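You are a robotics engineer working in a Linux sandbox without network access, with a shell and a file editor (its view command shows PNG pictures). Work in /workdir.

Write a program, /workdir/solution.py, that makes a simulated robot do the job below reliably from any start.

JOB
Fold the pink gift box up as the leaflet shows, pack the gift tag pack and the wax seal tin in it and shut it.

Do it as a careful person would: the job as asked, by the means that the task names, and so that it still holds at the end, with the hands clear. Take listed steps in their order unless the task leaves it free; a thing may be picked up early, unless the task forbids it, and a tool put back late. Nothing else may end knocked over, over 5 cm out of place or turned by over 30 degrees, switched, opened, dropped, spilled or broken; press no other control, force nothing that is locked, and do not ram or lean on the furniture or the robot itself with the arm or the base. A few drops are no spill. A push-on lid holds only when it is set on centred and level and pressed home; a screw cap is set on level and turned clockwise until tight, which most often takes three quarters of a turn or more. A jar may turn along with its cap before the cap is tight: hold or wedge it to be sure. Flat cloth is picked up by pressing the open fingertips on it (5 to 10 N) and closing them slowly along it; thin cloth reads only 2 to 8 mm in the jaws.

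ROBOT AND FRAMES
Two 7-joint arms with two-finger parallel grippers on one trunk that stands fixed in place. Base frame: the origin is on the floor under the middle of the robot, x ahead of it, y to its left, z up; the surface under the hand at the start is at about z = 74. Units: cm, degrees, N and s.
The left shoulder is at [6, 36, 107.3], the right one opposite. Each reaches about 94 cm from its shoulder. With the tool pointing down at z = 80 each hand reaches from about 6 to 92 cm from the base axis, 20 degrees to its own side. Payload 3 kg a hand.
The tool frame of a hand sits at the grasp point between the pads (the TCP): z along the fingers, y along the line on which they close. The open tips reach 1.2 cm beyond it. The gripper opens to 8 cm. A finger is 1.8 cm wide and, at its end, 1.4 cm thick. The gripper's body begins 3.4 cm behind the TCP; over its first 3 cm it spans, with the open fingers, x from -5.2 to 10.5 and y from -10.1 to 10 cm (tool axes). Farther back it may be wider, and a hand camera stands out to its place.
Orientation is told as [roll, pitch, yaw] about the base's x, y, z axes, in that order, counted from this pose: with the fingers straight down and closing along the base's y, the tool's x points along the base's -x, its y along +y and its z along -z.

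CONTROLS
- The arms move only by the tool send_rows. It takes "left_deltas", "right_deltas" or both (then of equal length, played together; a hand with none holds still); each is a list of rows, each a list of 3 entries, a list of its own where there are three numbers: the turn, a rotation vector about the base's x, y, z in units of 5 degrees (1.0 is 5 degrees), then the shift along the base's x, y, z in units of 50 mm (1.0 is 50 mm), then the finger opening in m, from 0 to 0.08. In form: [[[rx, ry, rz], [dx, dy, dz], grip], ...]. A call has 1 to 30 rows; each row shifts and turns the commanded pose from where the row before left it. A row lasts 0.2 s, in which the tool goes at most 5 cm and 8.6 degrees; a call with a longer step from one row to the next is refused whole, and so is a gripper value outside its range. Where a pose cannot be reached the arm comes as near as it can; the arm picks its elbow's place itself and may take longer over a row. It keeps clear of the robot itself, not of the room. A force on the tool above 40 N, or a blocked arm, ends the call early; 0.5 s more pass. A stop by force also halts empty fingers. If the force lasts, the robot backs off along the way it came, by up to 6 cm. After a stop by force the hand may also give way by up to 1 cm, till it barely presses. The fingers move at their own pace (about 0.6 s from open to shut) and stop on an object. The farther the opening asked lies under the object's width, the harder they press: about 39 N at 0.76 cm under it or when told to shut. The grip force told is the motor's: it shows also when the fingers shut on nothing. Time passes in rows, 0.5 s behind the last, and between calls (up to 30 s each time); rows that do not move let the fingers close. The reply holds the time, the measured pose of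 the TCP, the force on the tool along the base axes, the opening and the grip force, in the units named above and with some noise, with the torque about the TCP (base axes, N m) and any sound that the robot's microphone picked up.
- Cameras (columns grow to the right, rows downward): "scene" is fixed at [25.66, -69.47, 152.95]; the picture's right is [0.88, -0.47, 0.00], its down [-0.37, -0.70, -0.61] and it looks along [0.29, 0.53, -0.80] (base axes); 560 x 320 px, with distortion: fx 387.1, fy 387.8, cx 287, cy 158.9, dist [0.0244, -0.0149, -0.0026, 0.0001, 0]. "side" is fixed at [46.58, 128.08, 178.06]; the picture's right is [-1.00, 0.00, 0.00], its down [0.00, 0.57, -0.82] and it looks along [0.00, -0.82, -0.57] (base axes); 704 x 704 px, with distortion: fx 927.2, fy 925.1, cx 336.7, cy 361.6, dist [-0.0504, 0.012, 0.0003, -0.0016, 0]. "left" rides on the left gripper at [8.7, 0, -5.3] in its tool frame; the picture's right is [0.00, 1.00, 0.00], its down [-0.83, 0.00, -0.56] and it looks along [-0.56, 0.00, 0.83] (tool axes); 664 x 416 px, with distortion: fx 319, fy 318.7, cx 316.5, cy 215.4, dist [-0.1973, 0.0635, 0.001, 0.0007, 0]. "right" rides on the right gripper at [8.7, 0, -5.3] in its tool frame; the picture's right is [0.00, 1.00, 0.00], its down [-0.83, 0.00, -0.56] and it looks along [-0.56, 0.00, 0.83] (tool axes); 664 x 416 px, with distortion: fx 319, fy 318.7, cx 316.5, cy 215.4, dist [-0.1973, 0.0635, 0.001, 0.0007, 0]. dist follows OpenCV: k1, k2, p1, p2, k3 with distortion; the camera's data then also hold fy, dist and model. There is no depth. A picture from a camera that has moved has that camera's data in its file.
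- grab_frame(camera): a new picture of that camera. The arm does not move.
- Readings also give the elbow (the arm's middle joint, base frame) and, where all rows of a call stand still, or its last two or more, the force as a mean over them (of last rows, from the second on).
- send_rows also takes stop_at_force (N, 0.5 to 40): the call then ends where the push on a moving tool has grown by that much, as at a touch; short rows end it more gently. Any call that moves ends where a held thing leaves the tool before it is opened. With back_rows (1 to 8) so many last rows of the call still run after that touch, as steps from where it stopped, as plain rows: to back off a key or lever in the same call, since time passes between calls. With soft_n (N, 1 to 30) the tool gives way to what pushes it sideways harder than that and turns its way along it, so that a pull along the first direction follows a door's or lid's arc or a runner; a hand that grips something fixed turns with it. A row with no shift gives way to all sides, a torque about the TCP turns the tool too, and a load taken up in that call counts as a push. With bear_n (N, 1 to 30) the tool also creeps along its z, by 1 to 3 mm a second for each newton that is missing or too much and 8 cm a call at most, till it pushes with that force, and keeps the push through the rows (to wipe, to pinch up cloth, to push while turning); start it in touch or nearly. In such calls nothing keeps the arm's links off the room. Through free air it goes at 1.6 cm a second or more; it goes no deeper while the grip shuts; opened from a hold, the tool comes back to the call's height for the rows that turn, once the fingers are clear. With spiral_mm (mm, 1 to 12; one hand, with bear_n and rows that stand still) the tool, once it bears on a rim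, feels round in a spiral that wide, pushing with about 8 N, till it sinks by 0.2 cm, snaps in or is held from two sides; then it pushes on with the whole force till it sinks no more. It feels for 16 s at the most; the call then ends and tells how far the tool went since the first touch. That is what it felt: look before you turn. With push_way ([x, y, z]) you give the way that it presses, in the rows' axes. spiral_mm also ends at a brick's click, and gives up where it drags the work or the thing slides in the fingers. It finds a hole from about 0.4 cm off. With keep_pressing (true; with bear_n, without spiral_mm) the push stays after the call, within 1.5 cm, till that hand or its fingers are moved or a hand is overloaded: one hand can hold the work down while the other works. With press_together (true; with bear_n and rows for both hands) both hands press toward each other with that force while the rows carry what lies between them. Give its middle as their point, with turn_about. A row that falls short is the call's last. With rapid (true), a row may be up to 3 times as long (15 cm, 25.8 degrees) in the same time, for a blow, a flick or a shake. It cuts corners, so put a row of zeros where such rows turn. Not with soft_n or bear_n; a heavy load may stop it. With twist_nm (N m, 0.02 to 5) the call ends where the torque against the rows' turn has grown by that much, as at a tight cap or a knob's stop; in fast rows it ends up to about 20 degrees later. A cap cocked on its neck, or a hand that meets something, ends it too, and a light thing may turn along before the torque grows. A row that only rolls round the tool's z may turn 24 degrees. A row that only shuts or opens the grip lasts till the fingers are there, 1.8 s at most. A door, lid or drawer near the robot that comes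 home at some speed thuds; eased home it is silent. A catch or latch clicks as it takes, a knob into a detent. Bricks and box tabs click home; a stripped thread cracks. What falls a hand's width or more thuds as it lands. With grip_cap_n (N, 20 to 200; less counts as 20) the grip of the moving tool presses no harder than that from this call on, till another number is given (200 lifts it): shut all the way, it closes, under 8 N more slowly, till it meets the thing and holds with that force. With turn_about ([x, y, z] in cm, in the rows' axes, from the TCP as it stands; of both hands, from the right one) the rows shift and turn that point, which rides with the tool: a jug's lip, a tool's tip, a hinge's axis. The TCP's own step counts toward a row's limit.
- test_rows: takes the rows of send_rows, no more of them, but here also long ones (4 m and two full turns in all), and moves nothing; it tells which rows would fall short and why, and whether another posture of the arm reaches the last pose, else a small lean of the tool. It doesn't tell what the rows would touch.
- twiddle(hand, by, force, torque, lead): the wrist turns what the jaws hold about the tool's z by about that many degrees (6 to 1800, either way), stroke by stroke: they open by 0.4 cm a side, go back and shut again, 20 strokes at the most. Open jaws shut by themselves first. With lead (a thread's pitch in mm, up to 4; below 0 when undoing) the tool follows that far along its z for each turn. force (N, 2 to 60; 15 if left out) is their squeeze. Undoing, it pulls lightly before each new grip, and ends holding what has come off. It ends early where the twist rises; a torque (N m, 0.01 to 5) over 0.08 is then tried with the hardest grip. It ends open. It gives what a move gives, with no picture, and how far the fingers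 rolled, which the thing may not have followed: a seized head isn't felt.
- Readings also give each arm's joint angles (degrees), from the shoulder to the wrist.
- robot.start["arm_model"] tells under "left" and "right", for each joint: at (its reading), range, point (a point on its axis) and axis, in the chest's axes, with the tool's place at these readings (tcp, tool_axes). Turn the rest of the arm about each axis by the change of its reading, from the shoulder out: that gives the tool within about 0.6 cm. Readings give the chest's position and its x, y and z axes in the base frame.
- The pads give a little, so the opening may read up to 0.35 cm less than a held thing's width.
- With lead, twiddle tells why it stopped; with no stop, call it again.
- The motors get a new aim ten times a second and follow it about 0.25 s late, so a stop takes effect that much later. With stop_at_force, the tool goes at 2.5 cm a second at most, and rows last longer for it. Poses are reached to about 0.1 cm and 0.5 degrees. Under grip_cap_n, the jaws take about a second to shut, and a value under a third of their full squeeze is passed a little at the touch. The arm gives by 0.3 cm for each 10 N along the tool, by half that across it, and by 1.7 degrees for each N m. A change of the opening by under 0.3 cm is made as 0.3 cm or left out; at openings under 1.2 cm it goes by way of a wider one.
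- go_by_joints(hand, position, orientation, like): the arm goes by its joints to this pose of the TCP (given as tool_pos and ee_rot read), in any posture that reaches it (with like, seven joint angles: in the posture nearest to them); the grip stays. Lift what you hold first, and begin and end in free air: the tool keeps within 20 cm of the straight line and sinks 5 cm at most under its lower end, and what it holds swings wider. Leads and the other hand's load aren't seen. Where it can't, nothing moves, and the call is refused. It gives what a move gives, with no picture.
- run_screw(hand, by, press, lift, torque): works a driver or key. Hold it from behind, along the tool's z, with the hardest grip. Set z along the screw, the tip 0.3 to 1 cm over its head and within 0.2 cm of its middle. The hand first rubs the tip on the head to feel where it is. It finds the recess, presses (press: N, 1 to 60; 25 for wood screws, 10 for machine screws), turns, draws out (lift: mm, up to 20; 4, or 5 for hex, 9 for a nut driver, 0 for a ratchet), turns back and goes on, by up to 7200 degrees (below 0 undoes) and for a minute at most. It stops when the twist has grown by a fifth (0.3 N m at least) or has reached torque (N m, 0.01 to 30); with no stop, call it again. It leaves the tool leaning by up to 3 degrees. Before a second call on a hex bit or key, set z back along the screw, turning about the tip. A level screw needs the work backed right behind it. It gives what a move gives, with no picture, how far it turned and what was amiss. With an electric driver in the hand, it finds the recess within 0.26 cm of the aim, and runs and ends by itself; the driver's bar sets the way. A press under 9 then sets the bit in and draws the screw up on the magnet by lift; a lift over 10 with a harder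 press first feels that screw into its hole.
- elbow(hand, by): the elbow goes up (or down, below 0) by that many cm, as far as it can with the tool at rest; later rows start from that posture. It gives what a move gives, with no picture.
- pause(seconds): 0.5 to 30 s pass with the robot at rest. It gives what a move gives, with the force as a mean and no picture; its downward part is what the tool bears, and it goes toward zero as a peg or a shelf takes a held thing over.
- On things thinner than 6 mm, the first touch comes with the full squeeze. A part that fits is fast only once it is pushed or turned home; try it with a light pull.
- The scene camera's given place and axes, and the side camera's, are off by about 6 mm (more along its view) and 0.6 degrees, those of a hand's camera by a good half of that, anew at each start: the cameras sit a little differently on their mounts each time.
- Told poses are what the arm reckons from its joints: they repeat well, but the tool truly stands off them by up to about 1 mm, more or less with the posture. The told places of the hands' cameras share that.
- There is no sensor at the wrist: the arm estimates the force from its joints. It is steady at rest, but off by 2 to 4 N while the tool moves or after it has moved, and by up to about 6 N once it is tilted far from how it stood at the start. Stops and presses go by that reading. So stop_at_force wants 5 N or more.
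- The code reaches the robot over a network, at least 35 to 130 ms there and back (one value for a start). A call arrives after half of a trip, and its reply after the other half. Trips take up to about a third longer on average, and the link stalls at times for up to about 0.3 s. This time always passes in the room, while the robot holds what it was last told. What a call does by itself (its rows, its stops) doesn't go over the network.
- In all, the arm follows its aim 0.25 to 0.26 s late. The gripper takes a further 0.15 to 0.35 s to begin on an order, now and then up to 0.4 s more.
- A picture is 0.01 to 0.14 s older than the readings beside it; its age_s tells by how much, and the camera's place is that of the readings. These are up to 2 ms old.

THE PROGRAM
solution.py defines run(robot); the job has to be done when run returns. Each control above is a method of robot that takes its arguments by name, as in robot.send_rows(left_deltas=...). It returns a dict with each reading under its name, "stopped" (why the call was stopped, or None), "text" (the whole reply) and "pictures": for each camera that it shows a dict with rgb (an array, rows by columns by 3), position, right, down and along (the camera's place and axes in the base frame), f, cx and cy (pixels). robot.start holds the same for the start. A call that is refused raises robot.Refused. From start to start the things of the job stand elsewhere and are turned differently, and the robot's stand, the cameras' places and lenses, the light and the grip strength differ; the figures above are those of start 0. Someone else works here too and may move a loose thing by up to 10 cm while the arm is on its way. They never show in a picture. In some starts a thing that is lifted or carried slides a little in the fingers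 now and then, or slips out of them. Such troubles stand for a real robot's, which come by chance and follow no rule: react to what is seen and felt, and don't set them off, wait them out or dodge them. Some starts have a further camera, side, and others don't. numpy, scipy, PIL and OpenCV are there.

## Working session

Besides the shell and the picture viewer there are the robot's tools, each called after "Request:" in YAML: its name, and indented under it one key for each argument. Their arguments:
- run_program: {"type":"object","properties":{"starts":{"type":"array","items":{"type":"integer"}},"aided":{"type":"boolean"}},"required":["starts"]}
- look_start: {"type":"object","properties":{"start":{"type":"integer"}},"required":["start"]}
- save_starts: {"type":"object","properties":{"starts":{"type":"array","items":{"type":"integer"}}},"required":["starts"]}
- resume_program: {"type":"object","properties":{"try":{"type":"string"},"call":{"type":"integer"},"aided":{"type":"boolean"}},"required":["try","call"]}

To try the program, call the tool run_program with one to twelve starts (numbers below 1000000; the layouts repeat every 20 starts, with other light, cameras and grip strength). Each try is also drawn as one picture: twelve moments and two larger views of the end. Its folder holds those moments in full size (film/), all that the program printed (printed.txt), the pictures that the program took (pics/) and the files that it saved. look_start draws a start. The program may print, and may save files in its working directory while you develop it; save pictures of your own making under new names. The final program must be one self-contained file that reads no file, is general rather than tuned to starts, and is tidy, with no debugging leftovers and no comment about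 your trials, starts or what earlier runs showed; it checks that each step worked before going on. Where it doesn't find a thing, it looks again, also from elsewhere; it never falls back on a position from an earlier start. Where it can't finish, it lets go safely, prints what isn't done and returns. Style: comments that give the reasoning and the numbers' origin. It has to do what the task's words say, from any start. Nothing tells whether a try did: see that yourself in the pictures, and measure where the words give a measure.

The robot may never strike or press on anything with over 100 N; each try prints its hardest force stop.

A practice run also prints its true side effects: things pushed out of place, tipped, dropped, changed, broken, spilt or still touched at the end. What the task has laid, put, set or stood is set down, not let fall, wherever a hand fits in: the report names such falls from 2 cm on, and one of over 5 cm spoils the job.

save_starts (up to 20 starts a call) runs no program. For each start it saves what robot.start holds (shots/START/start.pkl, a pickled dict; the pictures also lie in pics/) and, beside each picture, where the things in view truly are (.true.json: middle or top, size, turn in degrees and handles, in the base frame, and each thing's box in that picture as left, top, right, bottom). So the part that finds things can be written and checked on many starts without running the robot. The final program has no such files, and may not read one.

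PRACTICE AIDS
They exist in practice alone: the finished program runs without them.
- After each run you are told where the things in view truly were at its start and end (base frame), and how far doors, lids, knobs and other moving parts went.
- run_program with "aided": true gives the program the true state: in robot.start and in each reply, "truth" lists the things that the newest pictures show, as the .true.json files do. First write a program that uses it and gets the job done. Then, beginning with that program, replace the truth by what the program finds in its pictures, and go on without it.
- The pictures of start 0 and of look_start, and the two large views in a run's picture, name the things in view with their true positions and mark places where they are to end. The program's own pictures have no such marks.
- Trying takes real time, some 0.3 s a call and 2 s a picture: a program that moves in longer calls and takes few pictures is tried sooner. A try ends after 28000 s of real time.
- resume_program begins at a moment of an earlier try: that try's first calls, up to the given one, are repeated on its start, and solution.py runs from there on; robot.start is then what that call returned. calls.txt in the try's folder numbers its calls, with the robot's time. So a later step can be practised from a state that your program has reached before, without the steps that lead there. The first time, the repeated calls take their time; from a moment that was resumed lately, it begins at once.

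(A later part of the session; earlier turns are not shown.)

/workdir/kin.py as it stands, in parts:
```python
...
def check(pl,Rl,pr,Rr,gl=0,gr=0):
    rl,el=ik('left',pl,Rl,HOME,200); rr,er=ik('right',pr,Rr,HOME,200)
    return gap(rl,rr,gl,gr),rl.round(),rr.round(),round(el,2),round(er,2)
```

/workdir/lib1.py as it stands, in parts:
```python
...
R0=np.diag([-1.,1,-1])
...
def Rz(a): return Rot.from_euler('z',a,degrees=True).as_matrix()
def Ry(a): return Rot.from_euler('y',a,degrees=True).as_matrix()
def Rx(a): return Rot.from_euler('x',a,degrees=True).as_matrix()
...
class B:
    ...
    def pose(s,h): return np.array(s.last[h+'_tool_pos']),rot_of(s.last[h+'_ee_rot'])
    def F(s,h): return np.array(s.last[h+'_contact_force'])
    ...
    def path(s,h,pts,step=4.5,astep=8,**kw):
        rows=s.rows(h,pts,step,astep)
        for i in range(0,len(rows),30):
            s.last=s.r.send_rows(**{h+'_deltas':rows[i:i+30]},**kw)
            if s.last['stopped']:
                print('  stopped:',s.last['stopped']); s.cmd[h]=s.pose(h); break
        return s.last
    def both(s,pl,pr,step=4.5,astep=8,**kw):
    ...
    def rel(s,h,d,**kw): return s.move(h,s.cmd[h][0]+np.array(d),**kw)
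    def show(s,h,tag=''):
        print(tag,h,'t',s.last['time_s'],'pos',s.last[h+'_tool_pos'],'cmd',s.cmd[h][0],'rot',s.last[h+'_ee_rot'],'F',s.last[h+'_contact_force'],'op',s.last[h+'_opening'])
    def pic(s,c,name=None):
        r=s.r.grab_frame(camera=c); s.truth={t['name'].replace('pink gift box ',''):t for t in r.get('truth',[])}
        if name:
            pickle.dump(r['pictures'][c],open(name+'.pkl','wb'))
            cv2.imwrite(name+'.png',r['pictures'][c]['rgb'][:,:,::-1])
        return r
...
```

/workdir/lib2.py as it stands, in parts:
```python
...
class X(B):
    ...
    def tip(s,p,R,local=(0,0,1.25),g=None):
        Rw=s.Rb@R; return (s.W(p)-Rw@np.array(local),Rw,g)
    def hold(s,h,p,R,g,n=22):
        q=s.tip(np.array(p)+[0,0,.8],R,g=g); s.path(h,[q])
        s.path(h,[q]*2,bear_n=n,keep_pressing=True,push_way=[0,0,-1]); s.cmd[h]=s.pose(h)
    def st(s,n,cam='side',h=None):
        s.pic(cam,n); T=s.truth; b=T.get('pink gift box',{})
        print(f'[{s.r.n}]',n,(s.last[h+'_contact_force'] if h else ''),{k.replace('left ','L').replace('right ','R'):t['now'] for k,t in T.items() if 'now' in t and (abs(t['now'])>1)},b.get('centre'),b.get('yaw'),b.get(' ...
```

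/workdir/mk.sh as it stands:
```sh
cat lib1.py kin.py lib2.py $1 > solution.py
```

Request:
run_program:
  starts: [4]
  aided: true

```text
start 4: the program ran to its end; ended at 59 s after 25 calls; force stops 0; side effects: gift box is still touched; picture: runs/008_start4/film.png
truly, at the start (base frame, cm): pink gift box middle [47.8, -7.8, 74.1], turned -180.0 degrees; gift tag pack middle [37.2, 15.1, 74.8], turned -24.0 degrees; pink gift box inside top [47.8, -8.0, 74.3], turned -180.0 degrees; wax seal tin middle [51.5, 15.2, 74.8], turned -75.0 degrees; pink gift box back wall middle [47.8, -17.6, 74.1], turned to -0.0 degrees (shut 90.0, open 0.0); pink gift box lid middle [47.9, -26.9, 74.1], turned to 0.0 degrees (shut 90.0, open 0.0); pink gift box left back ear middle [58.1, -17.5, 74.1], turned to 0.0 degrees (shut 90.0, open 0.0); pink gift box left lid wing middle [57.2, -27.1, 74.1], turned to 0.0 degrees (shut 90.0, open 0.0); pink gift box right back ear middle [37.5, -17.6, 74.1], turned to 0.0 degrees (shut 90.0, open 0.0); pink gift box right lid wing middle [38.6, -27.3, 74.1], turned to 0.0 degrees (shut 90.0, open 0.0); pink gift box lid flap middle [48.0, -35.8, 74.1], turned to 0.0 degrees (shut 90.0, open 0.0); pink gift box left side middle [58.1, -7.7, 74.1], turned to 0.0 degrees (shut 90.0, open 0.0); pink gift box right side middle [37.4, -7.9, 74.1], turned to 0.0 degrees (shut 90.0, open 0.0); pink gift box front wall middle [47.7, 2.0, 74.1], turned to -0.0 degrees (shut 90.0, open 0.0); pink gift box left front ear middle [58.0, 2.3, 74.1], turned to -0.0 degrees (shut 90.0, open 0.0); pink gift box wall top middle [47.7, 4.5, 74.1], turned to -0.0 degrees (shut 90.0, open 0.0)
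truly, at the end (base frame, cm): pink gift box middle [47.8, -7.9, 74.1], turned -180.0 degrees; gift tag pack middle [37.2, 15.1, 74.8], turned -24.0 degrees; pink gift box inside top [47.8, -8.1, 74.3], turned -180.0 degrees; wax seal tin middle [51.5, 15.2, 74.8], turned -75.0 degrees; pink gift box front wall middle [47.8, 1.9, 74.2], turned to 0.1 degrees (shut 90.0, open 0.0); pink gift box right side middle [37.5, -7.9, 74.1], turned to 0.1 degrees (shut 90.0, open 0.0); pink gift box wall top middle [47.8, 4.4, 74.2], turned to -0.0 degrees (shut 90.0, open 0.0); pink gift box right front ear middle [37.5, 2.1, 74.2], turned to 0.0 degrees (shut 90.0, open 0.0); pink gift box left back ear middle [58.1, -17.7, 74.2], turned to 0.0 degrees (shut 90.0, open 0.0); pink gift box left side middle [58.1, -7.9, 74.1], turned to 0.0 degrees (shut 90.0, open 0.0); pink gift box inner wall middle [47.8, 6.8, 74.2], turned to -0.0 degrees (shut 90.0, open 0.0); pink gift box back wall middle [47.8, -17.8, 74.1], turned to 0.0 degrees (shut 90.0, open 0.0); pink gift box left front ear middle [58.1, 2.1, 74.2], turned to 0.0 degrees (shut 90.0, open 0.0); pink gift box right back ear middle [37.5, -17.7, 74.2], turned to 0.0 degrees (shut 90.0, open 0.0); pink gift box left lid wing middle [57.2, -27.3, 74.2], turned to -0.0 degrees (shut 90.0, open 0.0); pink gift box lid middle [47.8, -27.1, 74.2], turned to -0.0 degrees (shut 90.0, open 0.0)
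truly, parts that move: pink gift box back wall turns from 90 (shut) to 0 (open) degrees: -0 at the start, -0 to -0 on the way, 0 at the end; pink gift box lid turns from 90 (shut) to 0 (open) degrees: 0 at the start, 0 to 0 on the way, -0 at the end; pink gift box left back ear turns from 90 (shut) to 0 (open) degrees: 0 at the start, 0 to 0 on the way, 0 at the end; pink gift box left lid wing turns from 90 (shut) to 0 (open) degrees: 0 at the start, 0 to 0 on the way, -0 at the end; pink gift box right back ear turns from 90 (shut) to 0 (open) degrees: 0 at the start, 0 to 0 on the way, 0 at the end; pink gift box right lid wing turns from 90 (shut) to 0 (open) degrees: 0 at the start, 0 to 0 on the way, 0 at the end; pink gift box lid flap turns from 90 (shut) to 0 (open) degrees: 0 at the start, 0 to 0 on the way, 0 at the end; pink gift box left side turns from 90 (shut) to 0 (open) degrees: 0 at the start, 0 to 0.5 on the way, 0 at the end
  stopped: stopped in row 11 (right hand): the force on the tool changed by as much as was asked; the commanded pose now lies on the row's line, as far along as the tool got
edge 12.334115231287537
[8] lift [0.5, -0.5, -0.8] {} [47.7, -7.9, 74.1] 180.0 0
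[10] rel [-0.3, -0.7, 1.9] {} [47.7, -7.9, 74.1] 180.0 0
[12] up [1.8, -1.3, 0.1] {} [47.8, -7.9, 74.1] 180.0 0
[14] o90 [1.6, -2.0, 2.6] {} [47.8, -7.9, 74.1] 180.0 0
[16] r90 [-1.9, -0.6, -0.6] {} [47.8, -7.9, 74.1] 180.0 0
[20] r90b [-1.5, -1.8, 0.3] {} [47.8, -7.9, 74.1] -180.0 0
[22] o112 [1.9, -0.8, -0.7] {} [47.8, -7.9, 74.1] -180.0 0
[24] r112 [-1.3, -2.3, 1.3] {} [47.8, -7.9, 74.1] -180.0 0
```

```bash
cd /workdir; grep -v grab $(ls -d runs/*|tail -1)/joints.txt
```

```text
1 send_rows [17.5, -7.4, 0.8, 148.3, 23.1, 36.7, -90.2] [9.2, 11.9, 4.4, 123.3, 18.9, 43.1, -90.4] (27.0, (5, 7), (5, 5))
2 send_rows [36.9, 29.0, 9.7, 129.9, 24.5, 12.4, -68.1] [12.4, 31.2, 7.4, 116.5, 19.6, 29.7, -88.9] (6.6, (6, 3), (5, 7))
3 send_rows [35.6, 33.6, 11.0, 128.4, 24.8, 9.3, -69.5] [12.4, 31.1, 7.4, 116.5, 19.6, 29.7, -88.8] (7.3, (6, 4), (5, 7))
4 send_rows [35.6, 34.5, 11.0, 128.0, 24.7, 8.8, -69.5] [12.4, 31.1, 7.4, 116.5, 19.6, 29.7, -88.8] (7.4, (6, 4), (5, 7))
5 send_rows [35.6, 34.5, 11.0, 128.0, 24.6, 8.8, -69.4] [12.7, 39.6, 7.8, 114.9, 22.0, 23.0, -92.2] (5.5, (6, 2), (5, 7))
6 send_rows [35.5, 34.5, 11.1, 128.0, 24.6, 8.8, -69.5] [12.5, 38.8, 8.4, 116.6, 22.4, 21.5, -92.4] (5.0, (6, 2), (5, 7))
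7 send_rows [35.4, 34.6, 11.2, 127.9, 24.5, 8.9, -69.8] [12.7, 34.0, 8.3, 120.0, 22.0, 23.7, -91.0] (5.1, (6, 3), (5, 7))
9 send_rows [35.5, 34.6, 11.1, 127.9, 24.4, 8.9, -69.6] [12.3, 39.5, 8.1, 114.7, 21.0, 23.6, -91.3] (5.6, (6, 2), (5, 7))
11 send_rows [35.4, 34.6, 11.2, 127.9, 24.5, 8.8, -69.6] [11.8, 30.0, 10.5, 126.3, 22.8, 21.0, -90.9] (4.0, (6, 3), (5, 7))
13 send_rows [35.4, 34.6, 11.2, 127.9, 24.5, 8.8, -69.6] [11.6, 31.0, 10.5, 125.9, 22.7, 20.6, -91.2] (4.0, (6, 3), (5, 7))
15 send_rows [35.4, 34.6, 11.2, 127.9, 24.5, 8.8, -69.6] [11.7, 33.1, 9.4, 121.5, 21.2, 23.0, -90.4] (4.9, (6, 3), (5, 7))
17 send_rows [35.4, 34.6, 11.2, 127.9, 24.5, 8.8, -69.6] [11.3, 30.9, 10.8, 126.0, 22.4, 20.4, -90.9] (4.0, (6, 3), (5, 7))
18 pause [35.4, 34.6, 11.2, 127.8, 24.5, 8.7, -69.5] [11.3, 30.9, 10.8, 126.0, 22.4, 20.5, -90.9] (4.0, (6, 3), (5, 7))
19 send_rows [35.4, 34.6, 11.1, 127.8, 24.5, 8.7, -69.5] [12.8, 33.1, 8.5, 121.4, 22.4, 23.2, -91.2] (4.7, (6, 3), (5, 7))
21 send_rows [35.4, 34.6, 11.2, 127.8, 24.5, 8.7, -69.5] [12.2, 29.8, 10.6, 128.0, 24.2, 19.5, -91.9] (3.5, (6, 3), (5, 7))
23 send_rows [35.4, 34.7, 11.2, 127.8, 24.5, 8.7, -69.5] [12.4, 33.1, 8.9, 121.3, 21.7, 23.2, -90.7] (4.7, (6, 3), (5, 7))
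25 send_rows [35.4, 34.6, 11.2, 127.8, 24.5, 8.7, -69.5] [12.4, 26.2, 8.5, 123.2, 20.5, 28.0, -88.5] (6.2, (6, 4), (5, 7))
```

```bash
cd /workdir; cat > e.py <<'EOF'
def run(robot):
    b=X(robot)
    RL=Rx(-16)@Rz(-90)@R0
    b.both([([47.8,10,95],RL,7)],[([48,-40,95],Rz(90)@R0,0)])
    b.both([b.tip([0,-14.5,4],RL)],[b.tip([0,-33,7],Rz(90)@R0)])
    b.hold('left',[0,-14.5,.3],RL,7)
    h='right'
    for name,R,loc,g in [('xface',Rz(90)@R0,(-.9,0,1.25),0),('xface in5',Rx(-5)@Rz(90)@R0,(-.9,0,1.25),0),('xface out5',Rx(5)@Rz(90)@R0,(-.9,0,1.25),0),
                         ('xface lean12',Ry(12)@Rz(90)@R0,(-.9,1.2,1.25),0)]:
        T=lambda v,w: b.tip([0,v,w],R,loc,g)
        b.path(h,[T(-31,3),T(-31,.6)])
        b.rel(h,[0,0,-1.5],stop_at_force=6,step=.1)
        loc=np.array(loc); p,Rm=b.pose(h); w0=(p+Rm@loc)[2]-74; print(name,'table at',round(w0,3),b.F(h))
        for dz in (0.0,.1,.2):
            b.path(h,[T(-30.4,w0+dz)])
            b.rel(h,[0,1.0,0],stop_at_force=6,step=.1)
            p,Rm=b.pose(h); q=(p+Rm@loc-b.c)@b.Rb; e=q[1]; F0=b.F(h)
            b.path(h,[T(e+.2+3.6*(1-np.cos(a)),w0+dz+3.6*np.sin(a)) for a in np.radians([0,4,8,12,16])])
            b.pic('right',f'{name}{dz}'); print('   ',dz,'contact',q,F0,'->',b.F(h),b.truth.get('lid flap',{}).get('now'),b.truth.get('lid',{}).get('now'))
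            b.path(h,[T(-30.6,1.2)])
EOF
sed -i "s/print('  stopped:',s.last\['stopped'\]); s.cmd\[h\]/(0 if 'as was asked' in s.last['stopped'] else print('  stopped:',s.last['stopped'])); s.cmd[h]/" lib1.py
sh mk.sh e.py
```

```text
(no output)
```

Request:
run_program:
  starts: [4]
  aided: true

```text
start 4: the program ran to its end; ended at 92 s after 72 calls; force stops 1, the hardest at 40 N; side effects: gift box lid is still touched; picture: runs/009_start4/film.png
truly, at the start (base frame, cm): pink gift box middle [47.8, -7.8, 74.1], turned -180.0 degrees; gift tag pack middle [37.2, 15.1, 74.8], turned -24.0 degrees; pink gift box inside top [47.8, -8.0, 74.3], turned -180.0 degrees; wax seal tin middle [51.5, 15.2, 74.8], turned -75.0 degrees; pink gift box back wall middle [47.8, -17.6, 74.1], turned to -0.0 degrees (shut 90.0, open 0.0); pink gift box lid middle [47.9, -26.9, 74.1], turned to 0.0 degrees (shut 90.0, open 0.0); pink gift box left back ear middle [58.1, -17.5, 74.1], turned to 0.0 degrees (shut 90.0, open 0.0); pink gift box left lid wing middle [57.2, -27.1, 74.1], turned to 0.0 degrees (shut 90.0, open 0.0); pink gift box right back ear middle [37.5, -17.6, 74.1], turned to 0.0 degrees (shut 90.0, open 0.0); pink gift box right lid wing middle [38.6, -27.3, 74.1], turned to 0.0 degrees (shut 90.0, open 0.0); pink gift box lid flap middle [48.0, -35.8, 74.1], turned to 0.0 degrees (shut 90.0, open 0.0); pink gift box left side middle [58.1, -7.7, 74.1], turned to 0.0 degrees (shut 90.0, open 0.0); pink gift box right side middle [37.4, -7.9, 74.1], turned to 0.0 degrees (shut 90.0, open 0.0); pink gift box front wall middle [47.7, 2.0, 74.1], turned to -0.0 degrees (shut 90.0, open 0.0); pink gift box left front ear middle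 [58.0, 2.3, 74.1], turned to -0.0 degrees (shut 90.0, open 0.0); pink gift box wall top middle [47.7, 4.5, 74.1], turned to -0.0 degrees (shut 90.0, open 0.0)
truly, at the end (base frame, cm): pink gift box middle [47.8, -7.2, 74.1], turned -179.0 degrees; gift tag pack middle [37.2, 15.1, 74.8], turned -24.0 degrees; pink gift box inside top [47.8, -7.4, 74.3], turned -179.0 degrees; wax seal tin middle [51.5, 15.2, 74.8], turned -75.0 degrees; pink gift box lid middle [48.1, -26.3, 74.1], turned to -0.0 degrees (shut 90.0, open 0.0); pink gift box lid flap middle [48.2, -35.2, 74.2], turned to 1.2 degrees (shut 90.0, open 0.0); pink gift box back wall middle [47.9, -17.0, 74.1], turned to -0.0 degrees (shut 90.0, open 0.0); pink gift box right lid wing middle [38.7, -26.8, 74.2], turned to 0.2 degrees (shut 90.0, open 0.0); pink gift box left lid wing middle [57.4, -26.5, 74.2], turned to 0.2 degrees (shut 90.0, open 0.0); pink gift box right back ear middle [37.6, -17.1, 74.2], turned to 0.0 degrees (shut 90.0, open 0.0); pink gift box left back ear middle [58.2, -16.8, 74.2], turned to 0.0 degrees (shut 90.0, open 0.0); pink gift box right side middle [37.5, -7.4, 74.1], turned to 0.0 degrees (shut 90.0, open 0.0); pink gift box left side middle [58.1, -7.1, 74.1], turned to -0.0 degrees (shut 90.0, open 0.0); roller handle middle [69.0, -41.1, 76.5], turned -90.0 degrees; pink gift box front wall middle [47.7, 2.6, 74.1], turned to 0.0 degrees (shut 90.0, open 0.0); pink gift box right front ear middle [37.4, 2.7, 74.1], turned to 0.0 degrees (shut 90.0, open 0.0)
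truly, parts that move: pink gift box back wall turns from 90 (shut) to 0 (open) degrees: -0 at the start, -0.1 to -0 on the way, -0 at the end; pink gift box lid turns from 90 (shut) to 0 (open) degrees: 0 at the start, 0 to 3 on the way, -0 at the end; pink gift box left back ear turns from 90 (shut) to 0 (open) degrees: 0 at the start, 0 to 0 on the way, 0 at the end; pink gift box left lid wing turns from 90 (shut) to 0 (open) degrees: 0 at the start, 0 to 0.2 on the way, 0.2 at the end; pink gift box right back ear turns from 90 (shut) to 0 (open) degrees: 0 at the start, 0 to 0 on the way, 0 at the end; pink gift box right lid wing turns from 90 (shut) to 0 (open) degrees: 0 at the start, 0 to 0.3 on the way, 0.2 at the end; pink gift box lid flap turns from 90 (shut) to 0 (open) degrees: 0 at the start, 0 to 2.6 on the way, 1.2 at the end; pink gift box left side turns from 90 (shut) to 0 (open) degrees: 0 at the start, 0 to 0 on the way, -0 at the end
xface table at -0.035 [ 1.1 -0.1  0.3]
    0.0 contact [ -0.02 -29.79  -0.01] [ 0.6 -3.4 -0.4] -> [ 0.3 -2.7  0.7] 1.3 0.1
    0.1 contact [ -0.04 -29.78   0.02] [-0.4 -2.8 -0.9] -> [ 0.9 -1.  -1.2] 1.3 0.1
    0.2 contact [  0.01 -29.82   0.16] [-0.2 -2.9 -2.6] -> [ 0.1  1.  -1.7] 1.4 0.1
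xface in5 table at -0.011 [ 0.7  1.  -0.5]
  stopped: stopped in row 2 (right hand): the force on the tool passed its limit at 40 N (the readings are from after the stop); the commanded pose is now the measured one
    0.0 contact [ -0.06 -29.87  -0.03] [ 0.3 -0.5 -0.2] -> [0.  0.8 1.1] 0.9 0.0
    0.1 contact [  0.02 -29.43   0.08] [ 0.5 -2.9 -1.3] -> [ 1.6 -5.7 -2.2] 2.6 3.0
    0.2 contact [ -0.02 -29.45   0.18] [ 1.1 -2.1 -1.5] -> [-0.1 -1.3 -2.5] 1.2 0.0
xface out5 table at 0.11 [ 0.1  0.  -0.4]
    0.0 contact [ -0.   -29.31   0.12] [ 0.5 -1.1  0.4] -> [-0.1 -1.4  0.7] 1.2 0.0
    0.1 contact [  0.06 -29.39   0.18] [-0.9 -1.1  0.2] -> [ 0.4 -2.  -1.8] 1.2 -0.0
    0.2 contact [  0.06 -29.39   0.3 ] [ 0.5 -2.   1. ] -> [ 1.5 -1.4  0.9] 1.2 0.0
xface lean12 table at 0.535 [-0.3 -1.1  1.6]
    0.0 contact [  0.03 -29.42   0.52] [ 0.1 -0.9 -1.1] -> [ 2.2  1.2 -2.3] 1.2 0.0
    0.1 contact [ -0.02 -29.38   0.55] [ 0.1 -0.1 -1.9] -> [ 1.6 -1.2 -1.3] 1.2 0.0
    0.2 contact [ -0.02 -29.38   0.7 ] [ 1.  -1.6  0.3] -> [ 0.  -0.3 -0.8] 1.2 0.0
```

```bash
cd /workdir; cat > e.py <<'EOF'
def run(robot):
    b=X(robot)
    RL=Rx(-16)@Rz(-90)@R0
    b.both([([47.8,10,95],RL,7)],[([48,-40,95],Rz(90)@R0,0)])
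    b.both([b.tip([0,-20.5,4],RL)],[b.tip([0,-36,7],Rz(90)@R0)])
    b.hold('left',[0,-19,.3],RL,7)
    h='right'
    for name,R,loc,g in [('xface',Rz(90)@R0,(-.9,0,1.25),0),('yface',Rz(0)@R0,(0,1.35,1.25),0)]:
        T=lambda v,w: b.tip([0,v,w],R,loc,g)
        loc=np.array(loc)
        def rep(t):
            r=b.r.pause(seconds=.5); p,Rm=b.pose(h); q=(p+Rm@loc-b.c)@b.Rb; b.pic('left',name+t)
            print(name,t,'tip',q[1:],'F',r['right_mean force'],'L',r['left_mean force'],b.truth.get('lid flap',{}).get('now'),b.truth.get('lid',{}).get('now'),b.truth.get('lid',{}).get('centre'))
        b.path(h,[T(-36,3)]); b.path(h,[T(-30.5,3),T(-30.5,.0)]); rep('free')
        for v in (-29.9,-29.8,-29.7,-29.6,-29.5):
            b.path(h,[T(v,0.0)],step=.1); rep(f'v{v}')
        for w in (.1,.2,.4,.6,.9):
            b.path(h,[T(-29.5+3.6-np.sqrt(3.6**2-w*w),w)],step=.1); rep(f'w{w}')
        b.path(h,[T(-30.6,1.2)])
        break
EOF
sh mk.sh e.py; python3 -c "
from kin import *; from lib1 import *
print(check([47.8,-26.5,75.6],Rx(-16)@Rz(-90)@R0,[48,-38,75.3],Rz(90)@R0,7))"
```

```text
((1.2, (8, 14), (8, 15)), array([ 46.,  57.,  11.,  83.,   1.,  27., -40.]), array([ -8.,  24.,   3., 149., -10.,   8., -85.]), np.float64(0.0), np.float64(0.0))
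```

```bash
cd /workdir; cat > e.py <<'EOF'
def run(robot):
    b=X(robot)
    RL=Rx(-17)@Rz(-90)@R0
    b.both([([47.8,20,95],RL,4)],[([61,-20,95],Rz(90)@R0,0)])
    b.both([b.tip([-3,4,4],RL)],[b.tip([15,-6.3,7],Rz(90)@R0)])
    b.hold('left',[-3,4,.3],RL,4)
    h='right'
    for name,R,loc,g in [('yface',Rz(90)@R0,(0,1.35,1.25),0),('yface_in3',Ry(-3)@Rz(90)@R0,(0,1.35,1.25),0)]:
        T=lambda u,w: b.tip([u,-6.3,w],R,loc,g)
        loc=np.array(loc)
        def rep(t):
            r=b.r.pause(seconds=.5); p,Rm=b.pose(h); q=(p+Rm@loc-b.c)@b.Rb; b.pic('right',name+t)
            print(name,t,'tip',q[::2],'F',r['right_mean force'],'L',r['left_mean force'],b.truth.get('left side',{}).get('now'),b.truth.get('left side',{}).get('pivot'))
        b.path(h,[T(13.2,3),T(13.2,.0)]); rep('free')
        for v in (12.55,12.45,12.35,12.25,12.15):
            b.path(h,[T(v,0.0)],step=.1); rep(f'v{v}')
        for w in (.1,.2,.4,.6,.9):
            b.path(h,[T(12.15-4.35+np.sqrt(4.35**2-w*w),w)],step=.1); rep(f'w{w}')
        b.path(h,[T(13.2,1.2)])
EOF
sh mk.sh e.py; python3 -c "
from kin import *; from lib1 import *
print(check([44.8,-3.5,75.6],Rx(-17)@Rz(-90)@R0,[61,-14,75.3],Rz(90)@R0,4), Rz(90)@R0@[0,1,0],Ry(-3)@Rz(90)@R0@[0,0,1])"
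```

```text
((4.7, (6, 2), (5, 7)), array([ 32.,  35.,  15., 129.,  33.,   7., -79.]), array([ 14.,  39.,   7., 115., -10.,  26., -61.]), np.float64(0.01), np.float64(0.0)) [-1.  0.  0.] [ 0.05  0.   -1.  ]
```

Request:
run_program:
  starts: [4]
  aided: true

```text
start 4: the program ran to its end; ended at 60 s after 72 calls; force stops 0; side effects: gift box is still touched; picture: runs/010_start4/film.png
truly, at the start (base frame, cm): pink gift box middle [47.8, -7.8, 74.1], turned -180.0 degrees; gift tag pack middle [37.2, 15.1, 74.8], turned -24.0 degrees; pink gift box inside top [47.8, -8.0, 74.3], turned -180.0 degrees; wax seal tin middle [51.5, 15.2, 74.8], turned -75.0 degrees; pink gift box back wall middle [47.8, -17.6, 74.1], turned to -0.0 degrees (shut 90.0, open 0.0); pink gift box lid middle [47.9, -26.9, 74.1], turned to 0.0 degrees (shut 90.0, open 0.0); pink gift box left back ear middle [58.1, -17.5, 74.1], turned to 0.0 degrees (shut 90.0, open 0.0); pink gift box left lid wing middle [57.2, -27.1, 74.1], turned to 0.0 degrees (shut 90.0, open 0.0); pink gift box right back ear middle [37.5, -17.6, 74.1], turned to 0.0 degrees (shut 90.0, open 0.0); pink gift box right lid wing middle [38.6, -27.3, 74.1], turned to 0.0 degrees (shut 90.0, open 0.0); pink gift box lid flap middle [48.0, -35.8, 74.1], turned to 0.0 degrees (shut 90.0, open 0.0); pink gift box left side middle [58.1, -7.7, 74.1], turned to 0.0 degrees (shut 90.0, open 0.0); pink gift box right side middle [37.4, -7.9, 74.1], turned to 0.0 degrees (shut 90.0, open 0.0); pink gift box front wall middle [47.7, 2.0, 74.1], turned to -0.0 degrees (shut 90.0, open 0.0); pink gift box left front ear middle [58.0, 2.3, 74.1], turned to -0.0 degrees (shut 90.0, open 0.0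); pink gift box wall top middle [47.7, 4.5, 74.1], turned to -0.0 degrees (shut 90.0, open 0.0)
truly, at the end (base frame, cm): pink gift box middle [47.8, -7.9, 74.1], turned 180.0 degrees; gift tag pack middle [37.2, 15.1, 74.8], turned -24.0 degrees; pink gift box inside top [47.8, -8.1, 74.3], turned 180.0 degrees; wax seal tin middle [51.5, 15.2, 74.8], turned -75.0 degrees; pink gift box left back ear middle [58.1, -17.7, 74.2], turned to 0.0 degrees (shut 90.0, open 0.0); pink gift box front wall middle [47.8, 1.9, 74.2], turned to 0.1 degrees (shut 90.0, open 0.0); pink gift box left side middle [58.1, -7.9, 74.1], turned to -0.0 degrees (shut 90.0, open 0.0); pink gift box right side middle [37.5, -7.9, 74.1], turned to 0.1 degrees (shut 90.0, open 0.0); pink gift box wall top middle [47.8, 4.4, 74.2], turned to -0.0 degrees (shut 90.0, open 0.0); pink gift box right front ear middle [37.5, 2.1, 74.2], turned to 0.0 degrees (shut 90.0, open 0.0); pink gift box inner wall middle [47.8, 6.8, 74.2], turned to -0.0 degrees (shut 90.0, open 0.0); pink gift box left front ear middle [58.1, 2.1, 74.1], turned to 0.0 degrees (shut 90.0, open 0.0); pink gift box back wall middle [47.8, -17.8, 74.1], turned to 0.0 degrees (shut 90.0, open 0.0); pink gift box left lid wing middle [57.1, -27.3, 74.2], turned to -0.0 degrees (shut 90.0, open 0.0); pink gift box right back ear middle [37.5, -17.7, 74.2], turned to 0.0 degrees (shut 90.0, open 0.0); pink gift box lid middle [47.8, -27.1, 74.2], turned to -0.0 degrees (shut 90.0, open 0.0)
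truly, parts that move: pink gift box back wall turns from 90 (shut) to 0 (open) degrees: -0 at the start, -0 to -0 on the way, 0 at the end; pink gift box lid turns from 90 (shut) to 0 (open) degrees: 0 at the start, 0 to 0 on the way, -0 at the end; pink gift box left back ear turns from 90 (shut) to 0 (open) degrees: 0 at the start, 0 to 0 on the way, 0 at the end; pink gift box left lid wing turns from 90 (shut) to 0 (open) degrees: 0 at the start, 0 to 0 on the way, -0 at the end; pink gift box right back ear turns from 90 (shut) to 0 (open) degrees: 0 at the start, 0 to 0 on the way, 0 at the end; pink gift box right lid wing turns from 90 (shut) to 0 (open) degrees: 0 at the start, 0 to 0 on the way, 0 at the end; pink gift box lid flap turns from 90 (shut) to 0 (open) degrees: 0 at the start, 0 to 0 on the way, 0 at the end; pink gift box left side turns from 90 (shut) to 0 (open) degrees: 0 at the start, 0 to 11.1 on the way, -0 at the end
yface free tip [13.17  0.04] F [-1.53, 0.14, 0.02] L [-5.5, 4.95, 21.26] 0.0 [56.0, -7.8, 74.1]
yface v12.55 tip [12.56  0.  ] F [0.69, -0.62, 0.11] L [-5.09, 4.76, 21.08] 0.0 [56.0, -7.8, 74.1]
yface v12.45 tip [12.45  0.07] F [0.87, -0.9, 0.09] L [-4.92, 4.56, 21.01] 0.0 [56.0, -7.8, 74.1]
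yface v12.35 tip [12.42  0.04] F [2.77, -1.38, -0.01] L [-4.79, 4.5, 21.0] 0.2 [56.0, -7.8, 74.1]
yface v12.25 tip [12.38  0.11] F [4.86, -0.5, -0.46] L [-4.73, 4.37, 21.0] 1.1 [56.0, -7.8, 74.1]
yface v12.15 tip [12.34  0.12] F [6.28, -1.09, -0.63] L [-4.73, 4.29, 21.03] 1.1 [56.0, -7.8, 74.1]
yface w0.1 tip [12.32  0.17] F [6.09, -2.16, -1.22] L [-4.71, 4.28, 20.98] 2.0 [56.0, -7.8, 74.1]
yface w0.2 tip [12.32  0.25] F [6.03, -1.99, -1.6] L [-4.74, 4.23, 20.97] 2.8 [56.0, -7.9, 74.1]
yface w0.4 tip [12.28  0.44] F [5.55, -2.59, -2.37] L [-4.7, 4.19, 20.93] 5.4 [56.0, -7.9, 74.1]
yface w0.6 tip [12.27  0.66] F [6.67, -2.03, -2.65] L [-4.68, 4.13, 20.99] 8.5 [55.9, -7.9, 74.2]
yface w0.9 tip [12.19  0.87] F [6.53, -1.58, -3.75] L [-4.74, 4.0, 20.93] 11.1 [55.9, -7.9, 74.2]
yface_in3 free tip [13.21  0.14] F [-1.44, 0.57, -0.82] L [-3.87, 2.62, 22.25] -0.0 [55.9, -7.9, 74.1]
yface_in3 v12.55 tip [12.6   0.08] F [0.95, 0.0, 0.04] L [-3.87, 2.53, 22.18] 0.0 [55.9, -7.9, 74.1]
yface_in3 v12.45 tip [12.45  0.09] F [1.18, -0.32, -0.2] L [-3.78, 2.41, 22.18] 0.0 [56.0, -7.9, 74.1]
yface_in3 v12.35 tip [12.38  0.11] F [0.2, 0.19, -0.33] L [-3.65, 2.32, 22.12] 0.0 [56.0, -7.9, 74.1]
yface_in3 v12.25 tip [12.35  0.09] F [2.37, -0.88, 0.68] L [-3.7, 2.38, 22.13] -0.0 [56.0, -7.9, 74.1]
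yface_in3 v12.15 tip [12.34  0.09] F [3.16, -0.94, 0.86] L [-3.71, 2.37, 22.18] -0.0 [56.0, -7.9, 74.1]
yface_in3 w0.1 tip [12.34  0.13] F [3.95, -0.73, -0.82] L [-3.78, 2.32, 22.29] 0.8 [56.0, -7.9, 74.1]
yface_in3 w0.2 tip [12.33  0.27] F [4.37, -0.84, -1.45] L [-3.75, 2.28, 22.29] 2.3 [56.0, -7.9, 74.1]
yface_in3 w0.4 tip [12.32  0.43] F [3.99, -0.29, -2.3] L [-3.73, 2.26, 22.26] 4.5 [56.0, -7.9, 74.1]
yface_in3 w0.6 tip [12.29  0.59] F [3.88, -0.04, -2.52] L [-3.77, 2.21, 22.29] 6.3 [56.0, -7.9, 74.2]
yface_in3 w0.9 tip [12.24  0.84] F [3.06, -0.99, -3.46] L [-3.75, 2.19, 22.31] 9.9 [56.0, -7.9, 74.2]
```

```bash
cd /workdir; cat > e.py <<'EOF'
def side(b,h,sg,v,R,L=4.35,u0=8.15,over=112,test=False):
    loc=np.array([0,1.35*np.sign(-(R@[0,1,0])[0]*sg),1.25])
    def T(u,w): return b.tip([sg*u,v,w],R,loc)
    b.path(h,[T(u0+L+.6,6),T(u0+L+.6,0)])
    b.rel(h,b.Rb@[-sg*1.5,0,0],stop_at_force=5,step=.1)
    e=sg*((b.cmd[h][0]+b.cmd[h][1]@loc-b.c)@b.Rb)[0]; print('edge',e); d=e-u0-L+.08
    def A(a,k,dz): a=np.radians(a); return T(u0+d+L*np.cos(a)+.15*np.sin(a)-k,max(0,L*np.sin(a)-dz))
    b.path(h,[A(0,.25,0)]+[A(a,.42,0) for a in (2,5,10,15,20,25,30,35,40)])
    b.st('lift',h,h)
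    b.path(h,[T(u0+L+.6,2.5),T(u0+L+.6,.4)]); b.st('rel',h,h)
    b.path(h,[A(a,.15,.8) for a in range(20,91,7)]); b.st('up',h,h)
    w=3.0
    for o in ((90,over) if test else (over,)):
        b.path(h,[T(u0+.15/np.cos(np.radians(o-90))-(w-.15)*np.tan(np.radians(o-90))-.15,w)],step=.4); b.st(f'o{o}',h,h)
        b.path(h,[T(u0+2.2,w)]); b.st(f'r{o}',h,h)
        if o==90:
            b.path(h,[T(u0,w)],step=.4); b.r.pause(seconds=30); b.path(h,[T(u0+2.2,w)]); b.st(f'r{o}b',h,h)
    b.path(h,[T(u0+2.2,8)])
def run(robot):
    b=X(robot)
    RL=Rx(-17)@Rz(-90)@R0; RR=Rz(90)@R0
    b.both([([47.8,20,95],RL,4)],[([61,-20,95],RR,0)])
    b.both([b.tip([-3,3.5,4],RL)],[b.tip([15,-6,7],RR)])
    b.hold('left',[-3,3.5,.3],RL,4)
    side(b,'right',1,-6,RR,test=True)
EOF
sh mk.sh e.py; python3 -c "
from kin import *; from lib1 import *
for x in (61,56): print(check([44.8,-4,75.6],Rx(-17)@Rz(-90)@R0,[x,-13.8,77.3],Rz(90)@R0,4))
for x in (34,39): print(check([50.8,-4,75.6],Rx(-17)@Rz(-90)@R0,[x,-13.8,77.3],Rz(90)@R0,4))"
```

```text
((4.3, (6, 2), (5, 7)), array([ 32.,  35.,  15., 128.,  32.,   7., -78.]), array([ 15.,  36.,   7., 116.,  -9.,  28., -62.]), np.float64(0.02), np.float64(0.0))
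((2.5, (5, 7), (5, 7)), array([ 32.,  35.,  15., 128.,  32.,   7., -78.]), array([ 16.,  31.,   7., 126.,  -9.,  23., -60.]), np.float64(0.02), np.float64(0.0))
((2.8, (5, 7), (6, 2)), array([ 29.,  39.,  13., 120.,  24.,  13., -75.]), array([ 30.,  15.,   5., 161., -15.,   4., -41.]), np.float64(0.01), np.float64(0.02))
((1.2, (5, 7), (6, 2)), array([ 29.,  39.,  13., 120.,  24.,  13., -75.]), array([ 25.,  18.,   6., 154., -12.,   8., -47.]), np.float64(0.01), np.float64(0.0))
```

Request:
run_program:
  starts: [4]
  aided: true

```text
start 4: the program ran to its end; ended at 59 s after 25 calls; force stops 1, the hardest at 40 N; side effects: gift box is still touched; picture: runs/011_start4/film.png
truly, at the start (base frame, cm): pink gift box middle [47.8, -7.8, 74.1], turned -180.0 degrees; gift tag pack middle [37.2, 15.1, 74.8], turned -24.0 degrees; pink gift box inside top [47.8, -8.0, 74.3], turned -180.0 degrees; wax seal tin middle [51.5, 15.2, 74.8], turned -75.0 degrees; pink gift box back wall middle [47.8, -17.6, 74.1], turned to -0.0 degrees (shut 90.0, open 0.0); pink gift box lid middle [47.9, -26.9, 74.1], turned to 0.0 degrees (shut 90.0, open 0.0); pink gift box left back ear middle [58.1, -17.5, 74.1], turned to 0.0 degrees (shut 90.0, open 0.0); pink gift box left lid wing middle [57.2, -27.1, 74.1], turned to 0.0 degrees (shut 90.0, open 0.0); pink gift box right back ear middle [37.5, -17.6, 74.1], turned to 0.0 degrees (shut 90.0, open 0.0); pink gift box right lid wing middle [38.6, -27.3, 74.1], turned to 0.0 degrees (shut 90.0, open 0.0); pink gift box lid flap middle [48.0, -35.8, 74.1], turned to 0.0 degrees (shut 90.0, open 0.0); pink gift box left side middle [58.1, -7.7, 74.1], turned to 0.0 degrees (shut 90.0, open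 0.0); pink gift box right side middle [37.4, -7.9, 74.1], turned to 0.0 degrees (shut 90.0, open 0.0); pink gift box front wall middle [47.7, 2.0, 74.1], turned to -0.0 degrees (shut 90.0, open 0.0); pink gift box left front ear middle [58.0, 2.3, 74.1], turned to -0.0 degrees (shut 90.0, open 0.0); pink gift box wall top middle [47.7, 4.5, 74.1], turned to -0.0 degrees (shut 90.0, open 0.0)
truly, at the end (base frame, cm): pink gift box middle [46.5, -7.8, 74.1], turned 179.0 degrees; gift tag pack middle [37.2, 15.1, 74.8], turned -24.0 degrees; pink gift box inside top [46.5, -8.0, 74.3], turned 179.0 degrees; wax seal tin middle [51.5, 15.2, 74.8], turned -75.0 degrees; pink gift box front wall middle [46.6, 2.0, 74.2], turned to 0.0 degrees (shut 90.0, open 0.0); pink gift box wall top middle [46.6, 4.5, 74.2], turned to -0.0 degrees (shut 90.0, open 0.0); pink gift box right side middle [36.2, -7.7, 74.2], turned to 0.0 degrees (shut 90.0, open 0.0); pink gift box left back ear middle [56.7, -17.7, 74.2], turned to 0.0 degrees (shut 90.0, open 0.0); pink gift box right front ear middle [36.3, 2.3, 74.2], turned to 0.0 degrees (shut 90.0, open 0.0); pink gift box left side middle [56.8, -7.9, 74.2], turned to 1.2 degrees (shut 90.0, open 0.0); pink gift box inner wall middle [46.7, 7.0, 74.2], turned to -0.0 degrees (shut 90.0, open 0.0); pink gift box left front ear middle [56.9, 2.1, 74.2], turned to 0.0 degrees (shut 90.0, open 0.0); pink gift box back wall middle [46.4, -17.6, 74.1], turned to 0.0 degrees (shut 90.0, open 0.0); pink gift box right back ear middle [36.1, -17.5, 74.2], turned to 0.0 degrees (shut 90.0, open 0.0); pink gift box left lid wing middle [55.7, -27.3, 74.2], turned to 0.0 degrees (shut 90.0, open 0.0); pink gift box lid middle [46.3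, -26.9, 74.1], turned to -0.0 degrees (shut 90.0, open 0.0)
truly, parts that move: pink gift box back wall turns from 90 (shut) to 0 (open) degrees: -0 at the start, -0 to -0 on the way, 0 at the end; pink gift box lid turns from 90 (shut) to 0 (open) degrees: 0 at the start, 0 to 0 on the way, -0 at the end; pink gift box left back ear turns from 90 (shut) to 0 (open) degrees: 0 at the start, 0 to 0 on the way, 0 at the end; pink gift box left lid wing turns from 90 (shut) to 0 (open) degrees: 0 at the start, 0 to 0 on the way, 0 at the end; pink gift box right back ear turns from 90 (shut) to 0 (open) degrees: 0 at the start, 0 to 0 on the way, 0 at the end; pink gift box right lid wing turns from 90 (shut) to 0 (open) degrees: 0 at the start, 0 to 0 on the way, 0 at the end; pink gift box lid flap turns from 90 (shut) to 0 (open) degrees: 0 at the start, 0 to 0 on the way, 0 at the end; pink gift box left side turns from 90 (shut) to 0 (open) degrees: 0 at the start, 0 to 1.2 on the way, 1.2 at the end
  stopped: stopped in row 3 (right hand): the force on the tool passed its limit at 40 N (the readings are from after the stop); the commanded pose is now the measured one
edge 11.46431703217363
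[8] lift [0.7, -0.7, -1.0] {'Lside': 1.2} [46.5, -7.8, 74.1] 180.0 0
[10] rel [-0.8, -1.7, 2.1] {'Lside': 1.2} [46.5, -7.8, 74.1] 180.0 0
[12] up [2.6, -0.8, 0.0] {'Lside': 1.2} [46.5, -7.8, 74.1] 180.0 0
[14] o90 [0.0, 0.3, 2.3] {'Lside': 1.2} [46.5, -7.8, 74.1] 180.0 0
[16] r90 [-0.8, -1.1, 1.0] {'Lside': 1.2} [46.5, -7.8, 74.1] 180.0 0
[20] r90b [0.5, 2.3, -1.5] {'Lside': 1.2} [46.5, -7.8, 74.1] 179.0 0
[22] o112 [1.7, 0.7, -0.2] {'Lside': 1.2} [46.5, -7.8, 74.1] 179.0 0
[24] r112 [-0.5, -1.2, -0.2] {'Lside': 1.2} [46.5, -7.8, 74.1] 179.0 0
```

```bash
cd /workdir; python3 - <<'EOF'
s=open('e.py').read()
s=s.replace("b.path(h,[T(u0+L+.6,6),T(u0+L+.6,0)])","b.path(h,[T(u0+L+.7,6),T(u0+L+.7,2),T(u0+L+.7,1),T(u0+L+.7,.5)]); b.show(h); b.rel(h,[0,0,-1],stop_at_force=5,step=.15); b.show(h); b.rel(h,[0,0,.05]); w0=b.cmd[h][0][2]-75.25; print('w0',w0)")
s=s.replace("b.path(h,[T(u0+L+.6,2.5),T(u0+L+.6,.4)])","b.path(h,[T(u0+L+.6,2.5),T(u0+L+.6,1),T(u0+L+.6,.4)])")
open('e.py','w').write(s)
EOF
sh mk.sh e.py
```

```text
(no output)
```

Request:
run_program:
  starts: [4]
  aided: true

```text
start 4: the program ran to its end; ended at 61 s after 27 calls; force stops 0; side effects: gift box is still touched; picture: runs/012_start4/film.png
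truly, at the start (base frame, cm): pink gift box middle [47.8, -7.8, 74.1], turned -180.0 degrees; gift tag pack middle [37.2, 15.1, 74.8], turned -24.0 degrees; pink gift box inside top [47.8, -8.0, 74.3], turned -180.0 degrees; wax seal tin middle [51.5, 15.2, 74.8], turned -75.0 degrees; pink gift box back wall middle [47.8, -17.6, 74.1], turned to -0.0 degrees (shut 90.0, open 0.0); pink gift box lid middle [47.9, -26.9, 74.1], turned to 0.0 degrees (shut 90.0, open 0.0); pink gift box left back ear middle [58.1, -17.5, 74.1], turned to 0.0 degrees (shut 90.0, open 0.0); pink gift box left lid wing middle [57.2, -27.1, 74.1], turned to 0.0 degrees (shut 90.0, open 0.0); pink gift box right back ear middle [37.5, -17.6, 74.1], turned to 0.0 degrees (shut 90.0, open 0.0); pink gift box right lid wing middle [38.6, -27.3, 74.1], turned to 0.0 degrees (shut 90.0, open 0.0); pink gift box lid flap middle [48.0, -35.8, 74.1], turned to 0.0 degrees (shut 90.0, open 0.0); pink gift box left side middle [58.1, -7.7, 74.1], turned to 0.0 degrees (shut 90.0, open 0.0); pink gift box right side middle [37.4, -7.9, 74.1], turned to 0.0 degrees (shut 90.0, open 0.0); pink gift box front wall middle [47.7, 2.0, 74.1], turned to -0.0 degrees (shut 90.0, open 0.0); pink gift box left front ear middle [58.0, 2.3, 74.1], turned to -0.0 degrees (shut 90.0, open 0.0); pink gift box wall top middle [47.7, 4.5, 74.1], turned to -0.0 degrees (shut 90.0, open 0.0)
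truly, at the end (base frame, cm): pink gift box middle [47.8, -8.0, 74.1], turned 180.0 degrees; gift tag pack middle [37.2, 15.1, 74.8], turned -24.0 degrees; pink gift box inside top [47.8, -8.1, 74.3], turned 180.0 degrees; wax seal tin middle [51.5, 15.2, 74.8], turned -75.0 degrees; pink gift box front wall middle [47.8, 1.9, 74.2], turned to 0.1 degrees (shut 90.0, open 0.0); pink gift box right side middle [37.5, -8.0, 74.1], turned to 0.1 degrees (shut 90.0, open 0.0); pink gift box wall top middle [47.8, 4.4, 74.2], turned to -0.0 degrees (shut 90.0, open 0.0); pink gift box right front ear middle [37.5, 2.1, 74.2], turned to 0.0 degrees (shut 90.0, open 0.0); pink gift box left back ear middle [58.1, -17.7, 74.2], turned to 0.0 degrees (shut 90.0, open 0.0); pink gift box left side middle [58.1, -8.0, 74.2], turned to 2.5 degrees (shut 90.0, open 0.0); pink gift box inner wall middle [47.8, 6.8, 74.2], turned to -0.0 degrees (shut 90.0, open 0.0); pink gift box back wall middle [47.8, -17.8, 74.1], turned to 0.0 degrees (shut 90.0, open 0.0); pink gift box left front ear middle [58.1, 2.1, 74.2], turned to 0.0 degrees (shut 90.0, open 0.0); pink gift box right back ear middle [37.5, -17.7, 74.2], turned to 0.0 degrees (shut 90.0, open 0.0); pink gift box left lid wing middle [57.1, -27.4, 74.2], turned to -0.0 degrees (shut 90.0, open 0.0); pink gift box lid middle [47.8, -27.1, 74.2], turned to -0.0 degrees (shut 90.0, open 0.0)
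truly, parts that move: pink gift box back wall turns from 90 (shut) to 0 (open) degrees: -0 at the start, -0 to -0 on the way, 0 at the end; pink gift box lid turns from 90 (shut) to 0 (open) degrees: 0 at the start, 0 to 0 on the way, -0 at the end; pink gift box left back ear turns from 90 (shut) to 0 (open) degrees: 0 at the start, 0 to 0 on the way, 0 at the end; pink gift box left lid wing turns from 90 (shut) to 0 (open) degrees: 0 at the start, 0 to 0 on the way, -0 at the end; pink gift box right back ear turns from 90 (shut) to 0 (open) degrees: 0 at the start, 0 to 0 on the way, 0 at the end; pink gift box right lid wing turns from 90 (shut) to 0 (open) degrees: 0 at the start, 0 to 0 on the way, 0 at the end; pink gift box lid flap turns from 90 (shut) to 0 (open) degrees: 0 at the start, 0 to 0 on the way, 0 at the end; pink gift box left side turns from 90 (shut) to 0 (open) degrees: 0 at the start, 0 to 2.5 on the way, 2.5 at the end
 right t 8.4 pos [62.33, -13.65, 75.82] cmd [ 62.39 -13.7   75.75] rot [0.2, -0.1, 90.5] F [0.7, -1.2, -0.4] op 0.0
 right t 10.4 pos [62.35, -13.7, 75.2] cmd [ 62.35 -13.7   75.2 ] rot [0.2, -0.1, 90.5] F [-1.9, -0.1, 1.5] op 0.0
w0 0.0
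edge 12.39636297893817
[10] lift [0.9, -0.8, -0.7] {'Lside': 2.4} [47.7, -7.9, 74.1] 180.0 0
[12] rel [-0.4, -1.4, 1.6] {'Lside': 2.4} [47.7, -7.9, 74.1] 180.0 0
[14] up [0.3, -1.1, -0.4] {'Lside': 2.4} [47.8, -7.9, 74.1] 180.0 0
[16] o90 [0.8, -0.4, 2.1] {'Lside': 2.4} [47.8, -7.9, 74.1] 180.0 0
[18] r90 [0.1, -1.6, -0.8] {'Lside': 2.4} [47.8, -7.9, 74.1] 180.0 0
[22] r90b [-0.1, -0.5, -0.1] {'Lside': 2.5} [47.8, -8.0, 74.1] 180.0 0
[24] o112 [0.6, -0.2, -0.2] {'Lside': 2.5} [47.8, -8.0, 74.1] 180.0 0
[26] r112 [-0.7, -0.5, -0.1] {'Lside': 2.5} [47.8, -8.0, 74.1] 180.0 0
```

```bash
cd /workdir; python3 - <<'EOF'
s=open('e.py').read()
s=s.replace("b.path(h,[A(0,.25,0)]+[A(a,.42,0) for a in (2,5,10,15,20,25,30,35,40)])","b.path(h,[A(0,.3,0),A(2,.45,0),A(5,.55,0)]+[A(a,.65,0) for a in (10,15,20,25,30,35)])")
s=s.replace("b.show(h); ","").replace("[-3,3.5,.3],RL,4)","[-2.2,3.5,.3],RL,7,27)").replace("b.tip([-3,3.5,4],RL)","b.tip([-2.2,3.5,4],RL,g=7)")
s=s.replace("for a in range(20,91,7)","for a in range(13,91,7)")
open('e.py','w').write(s)
EOF
sh mk.sh e.py
```

```text
(no output)
```

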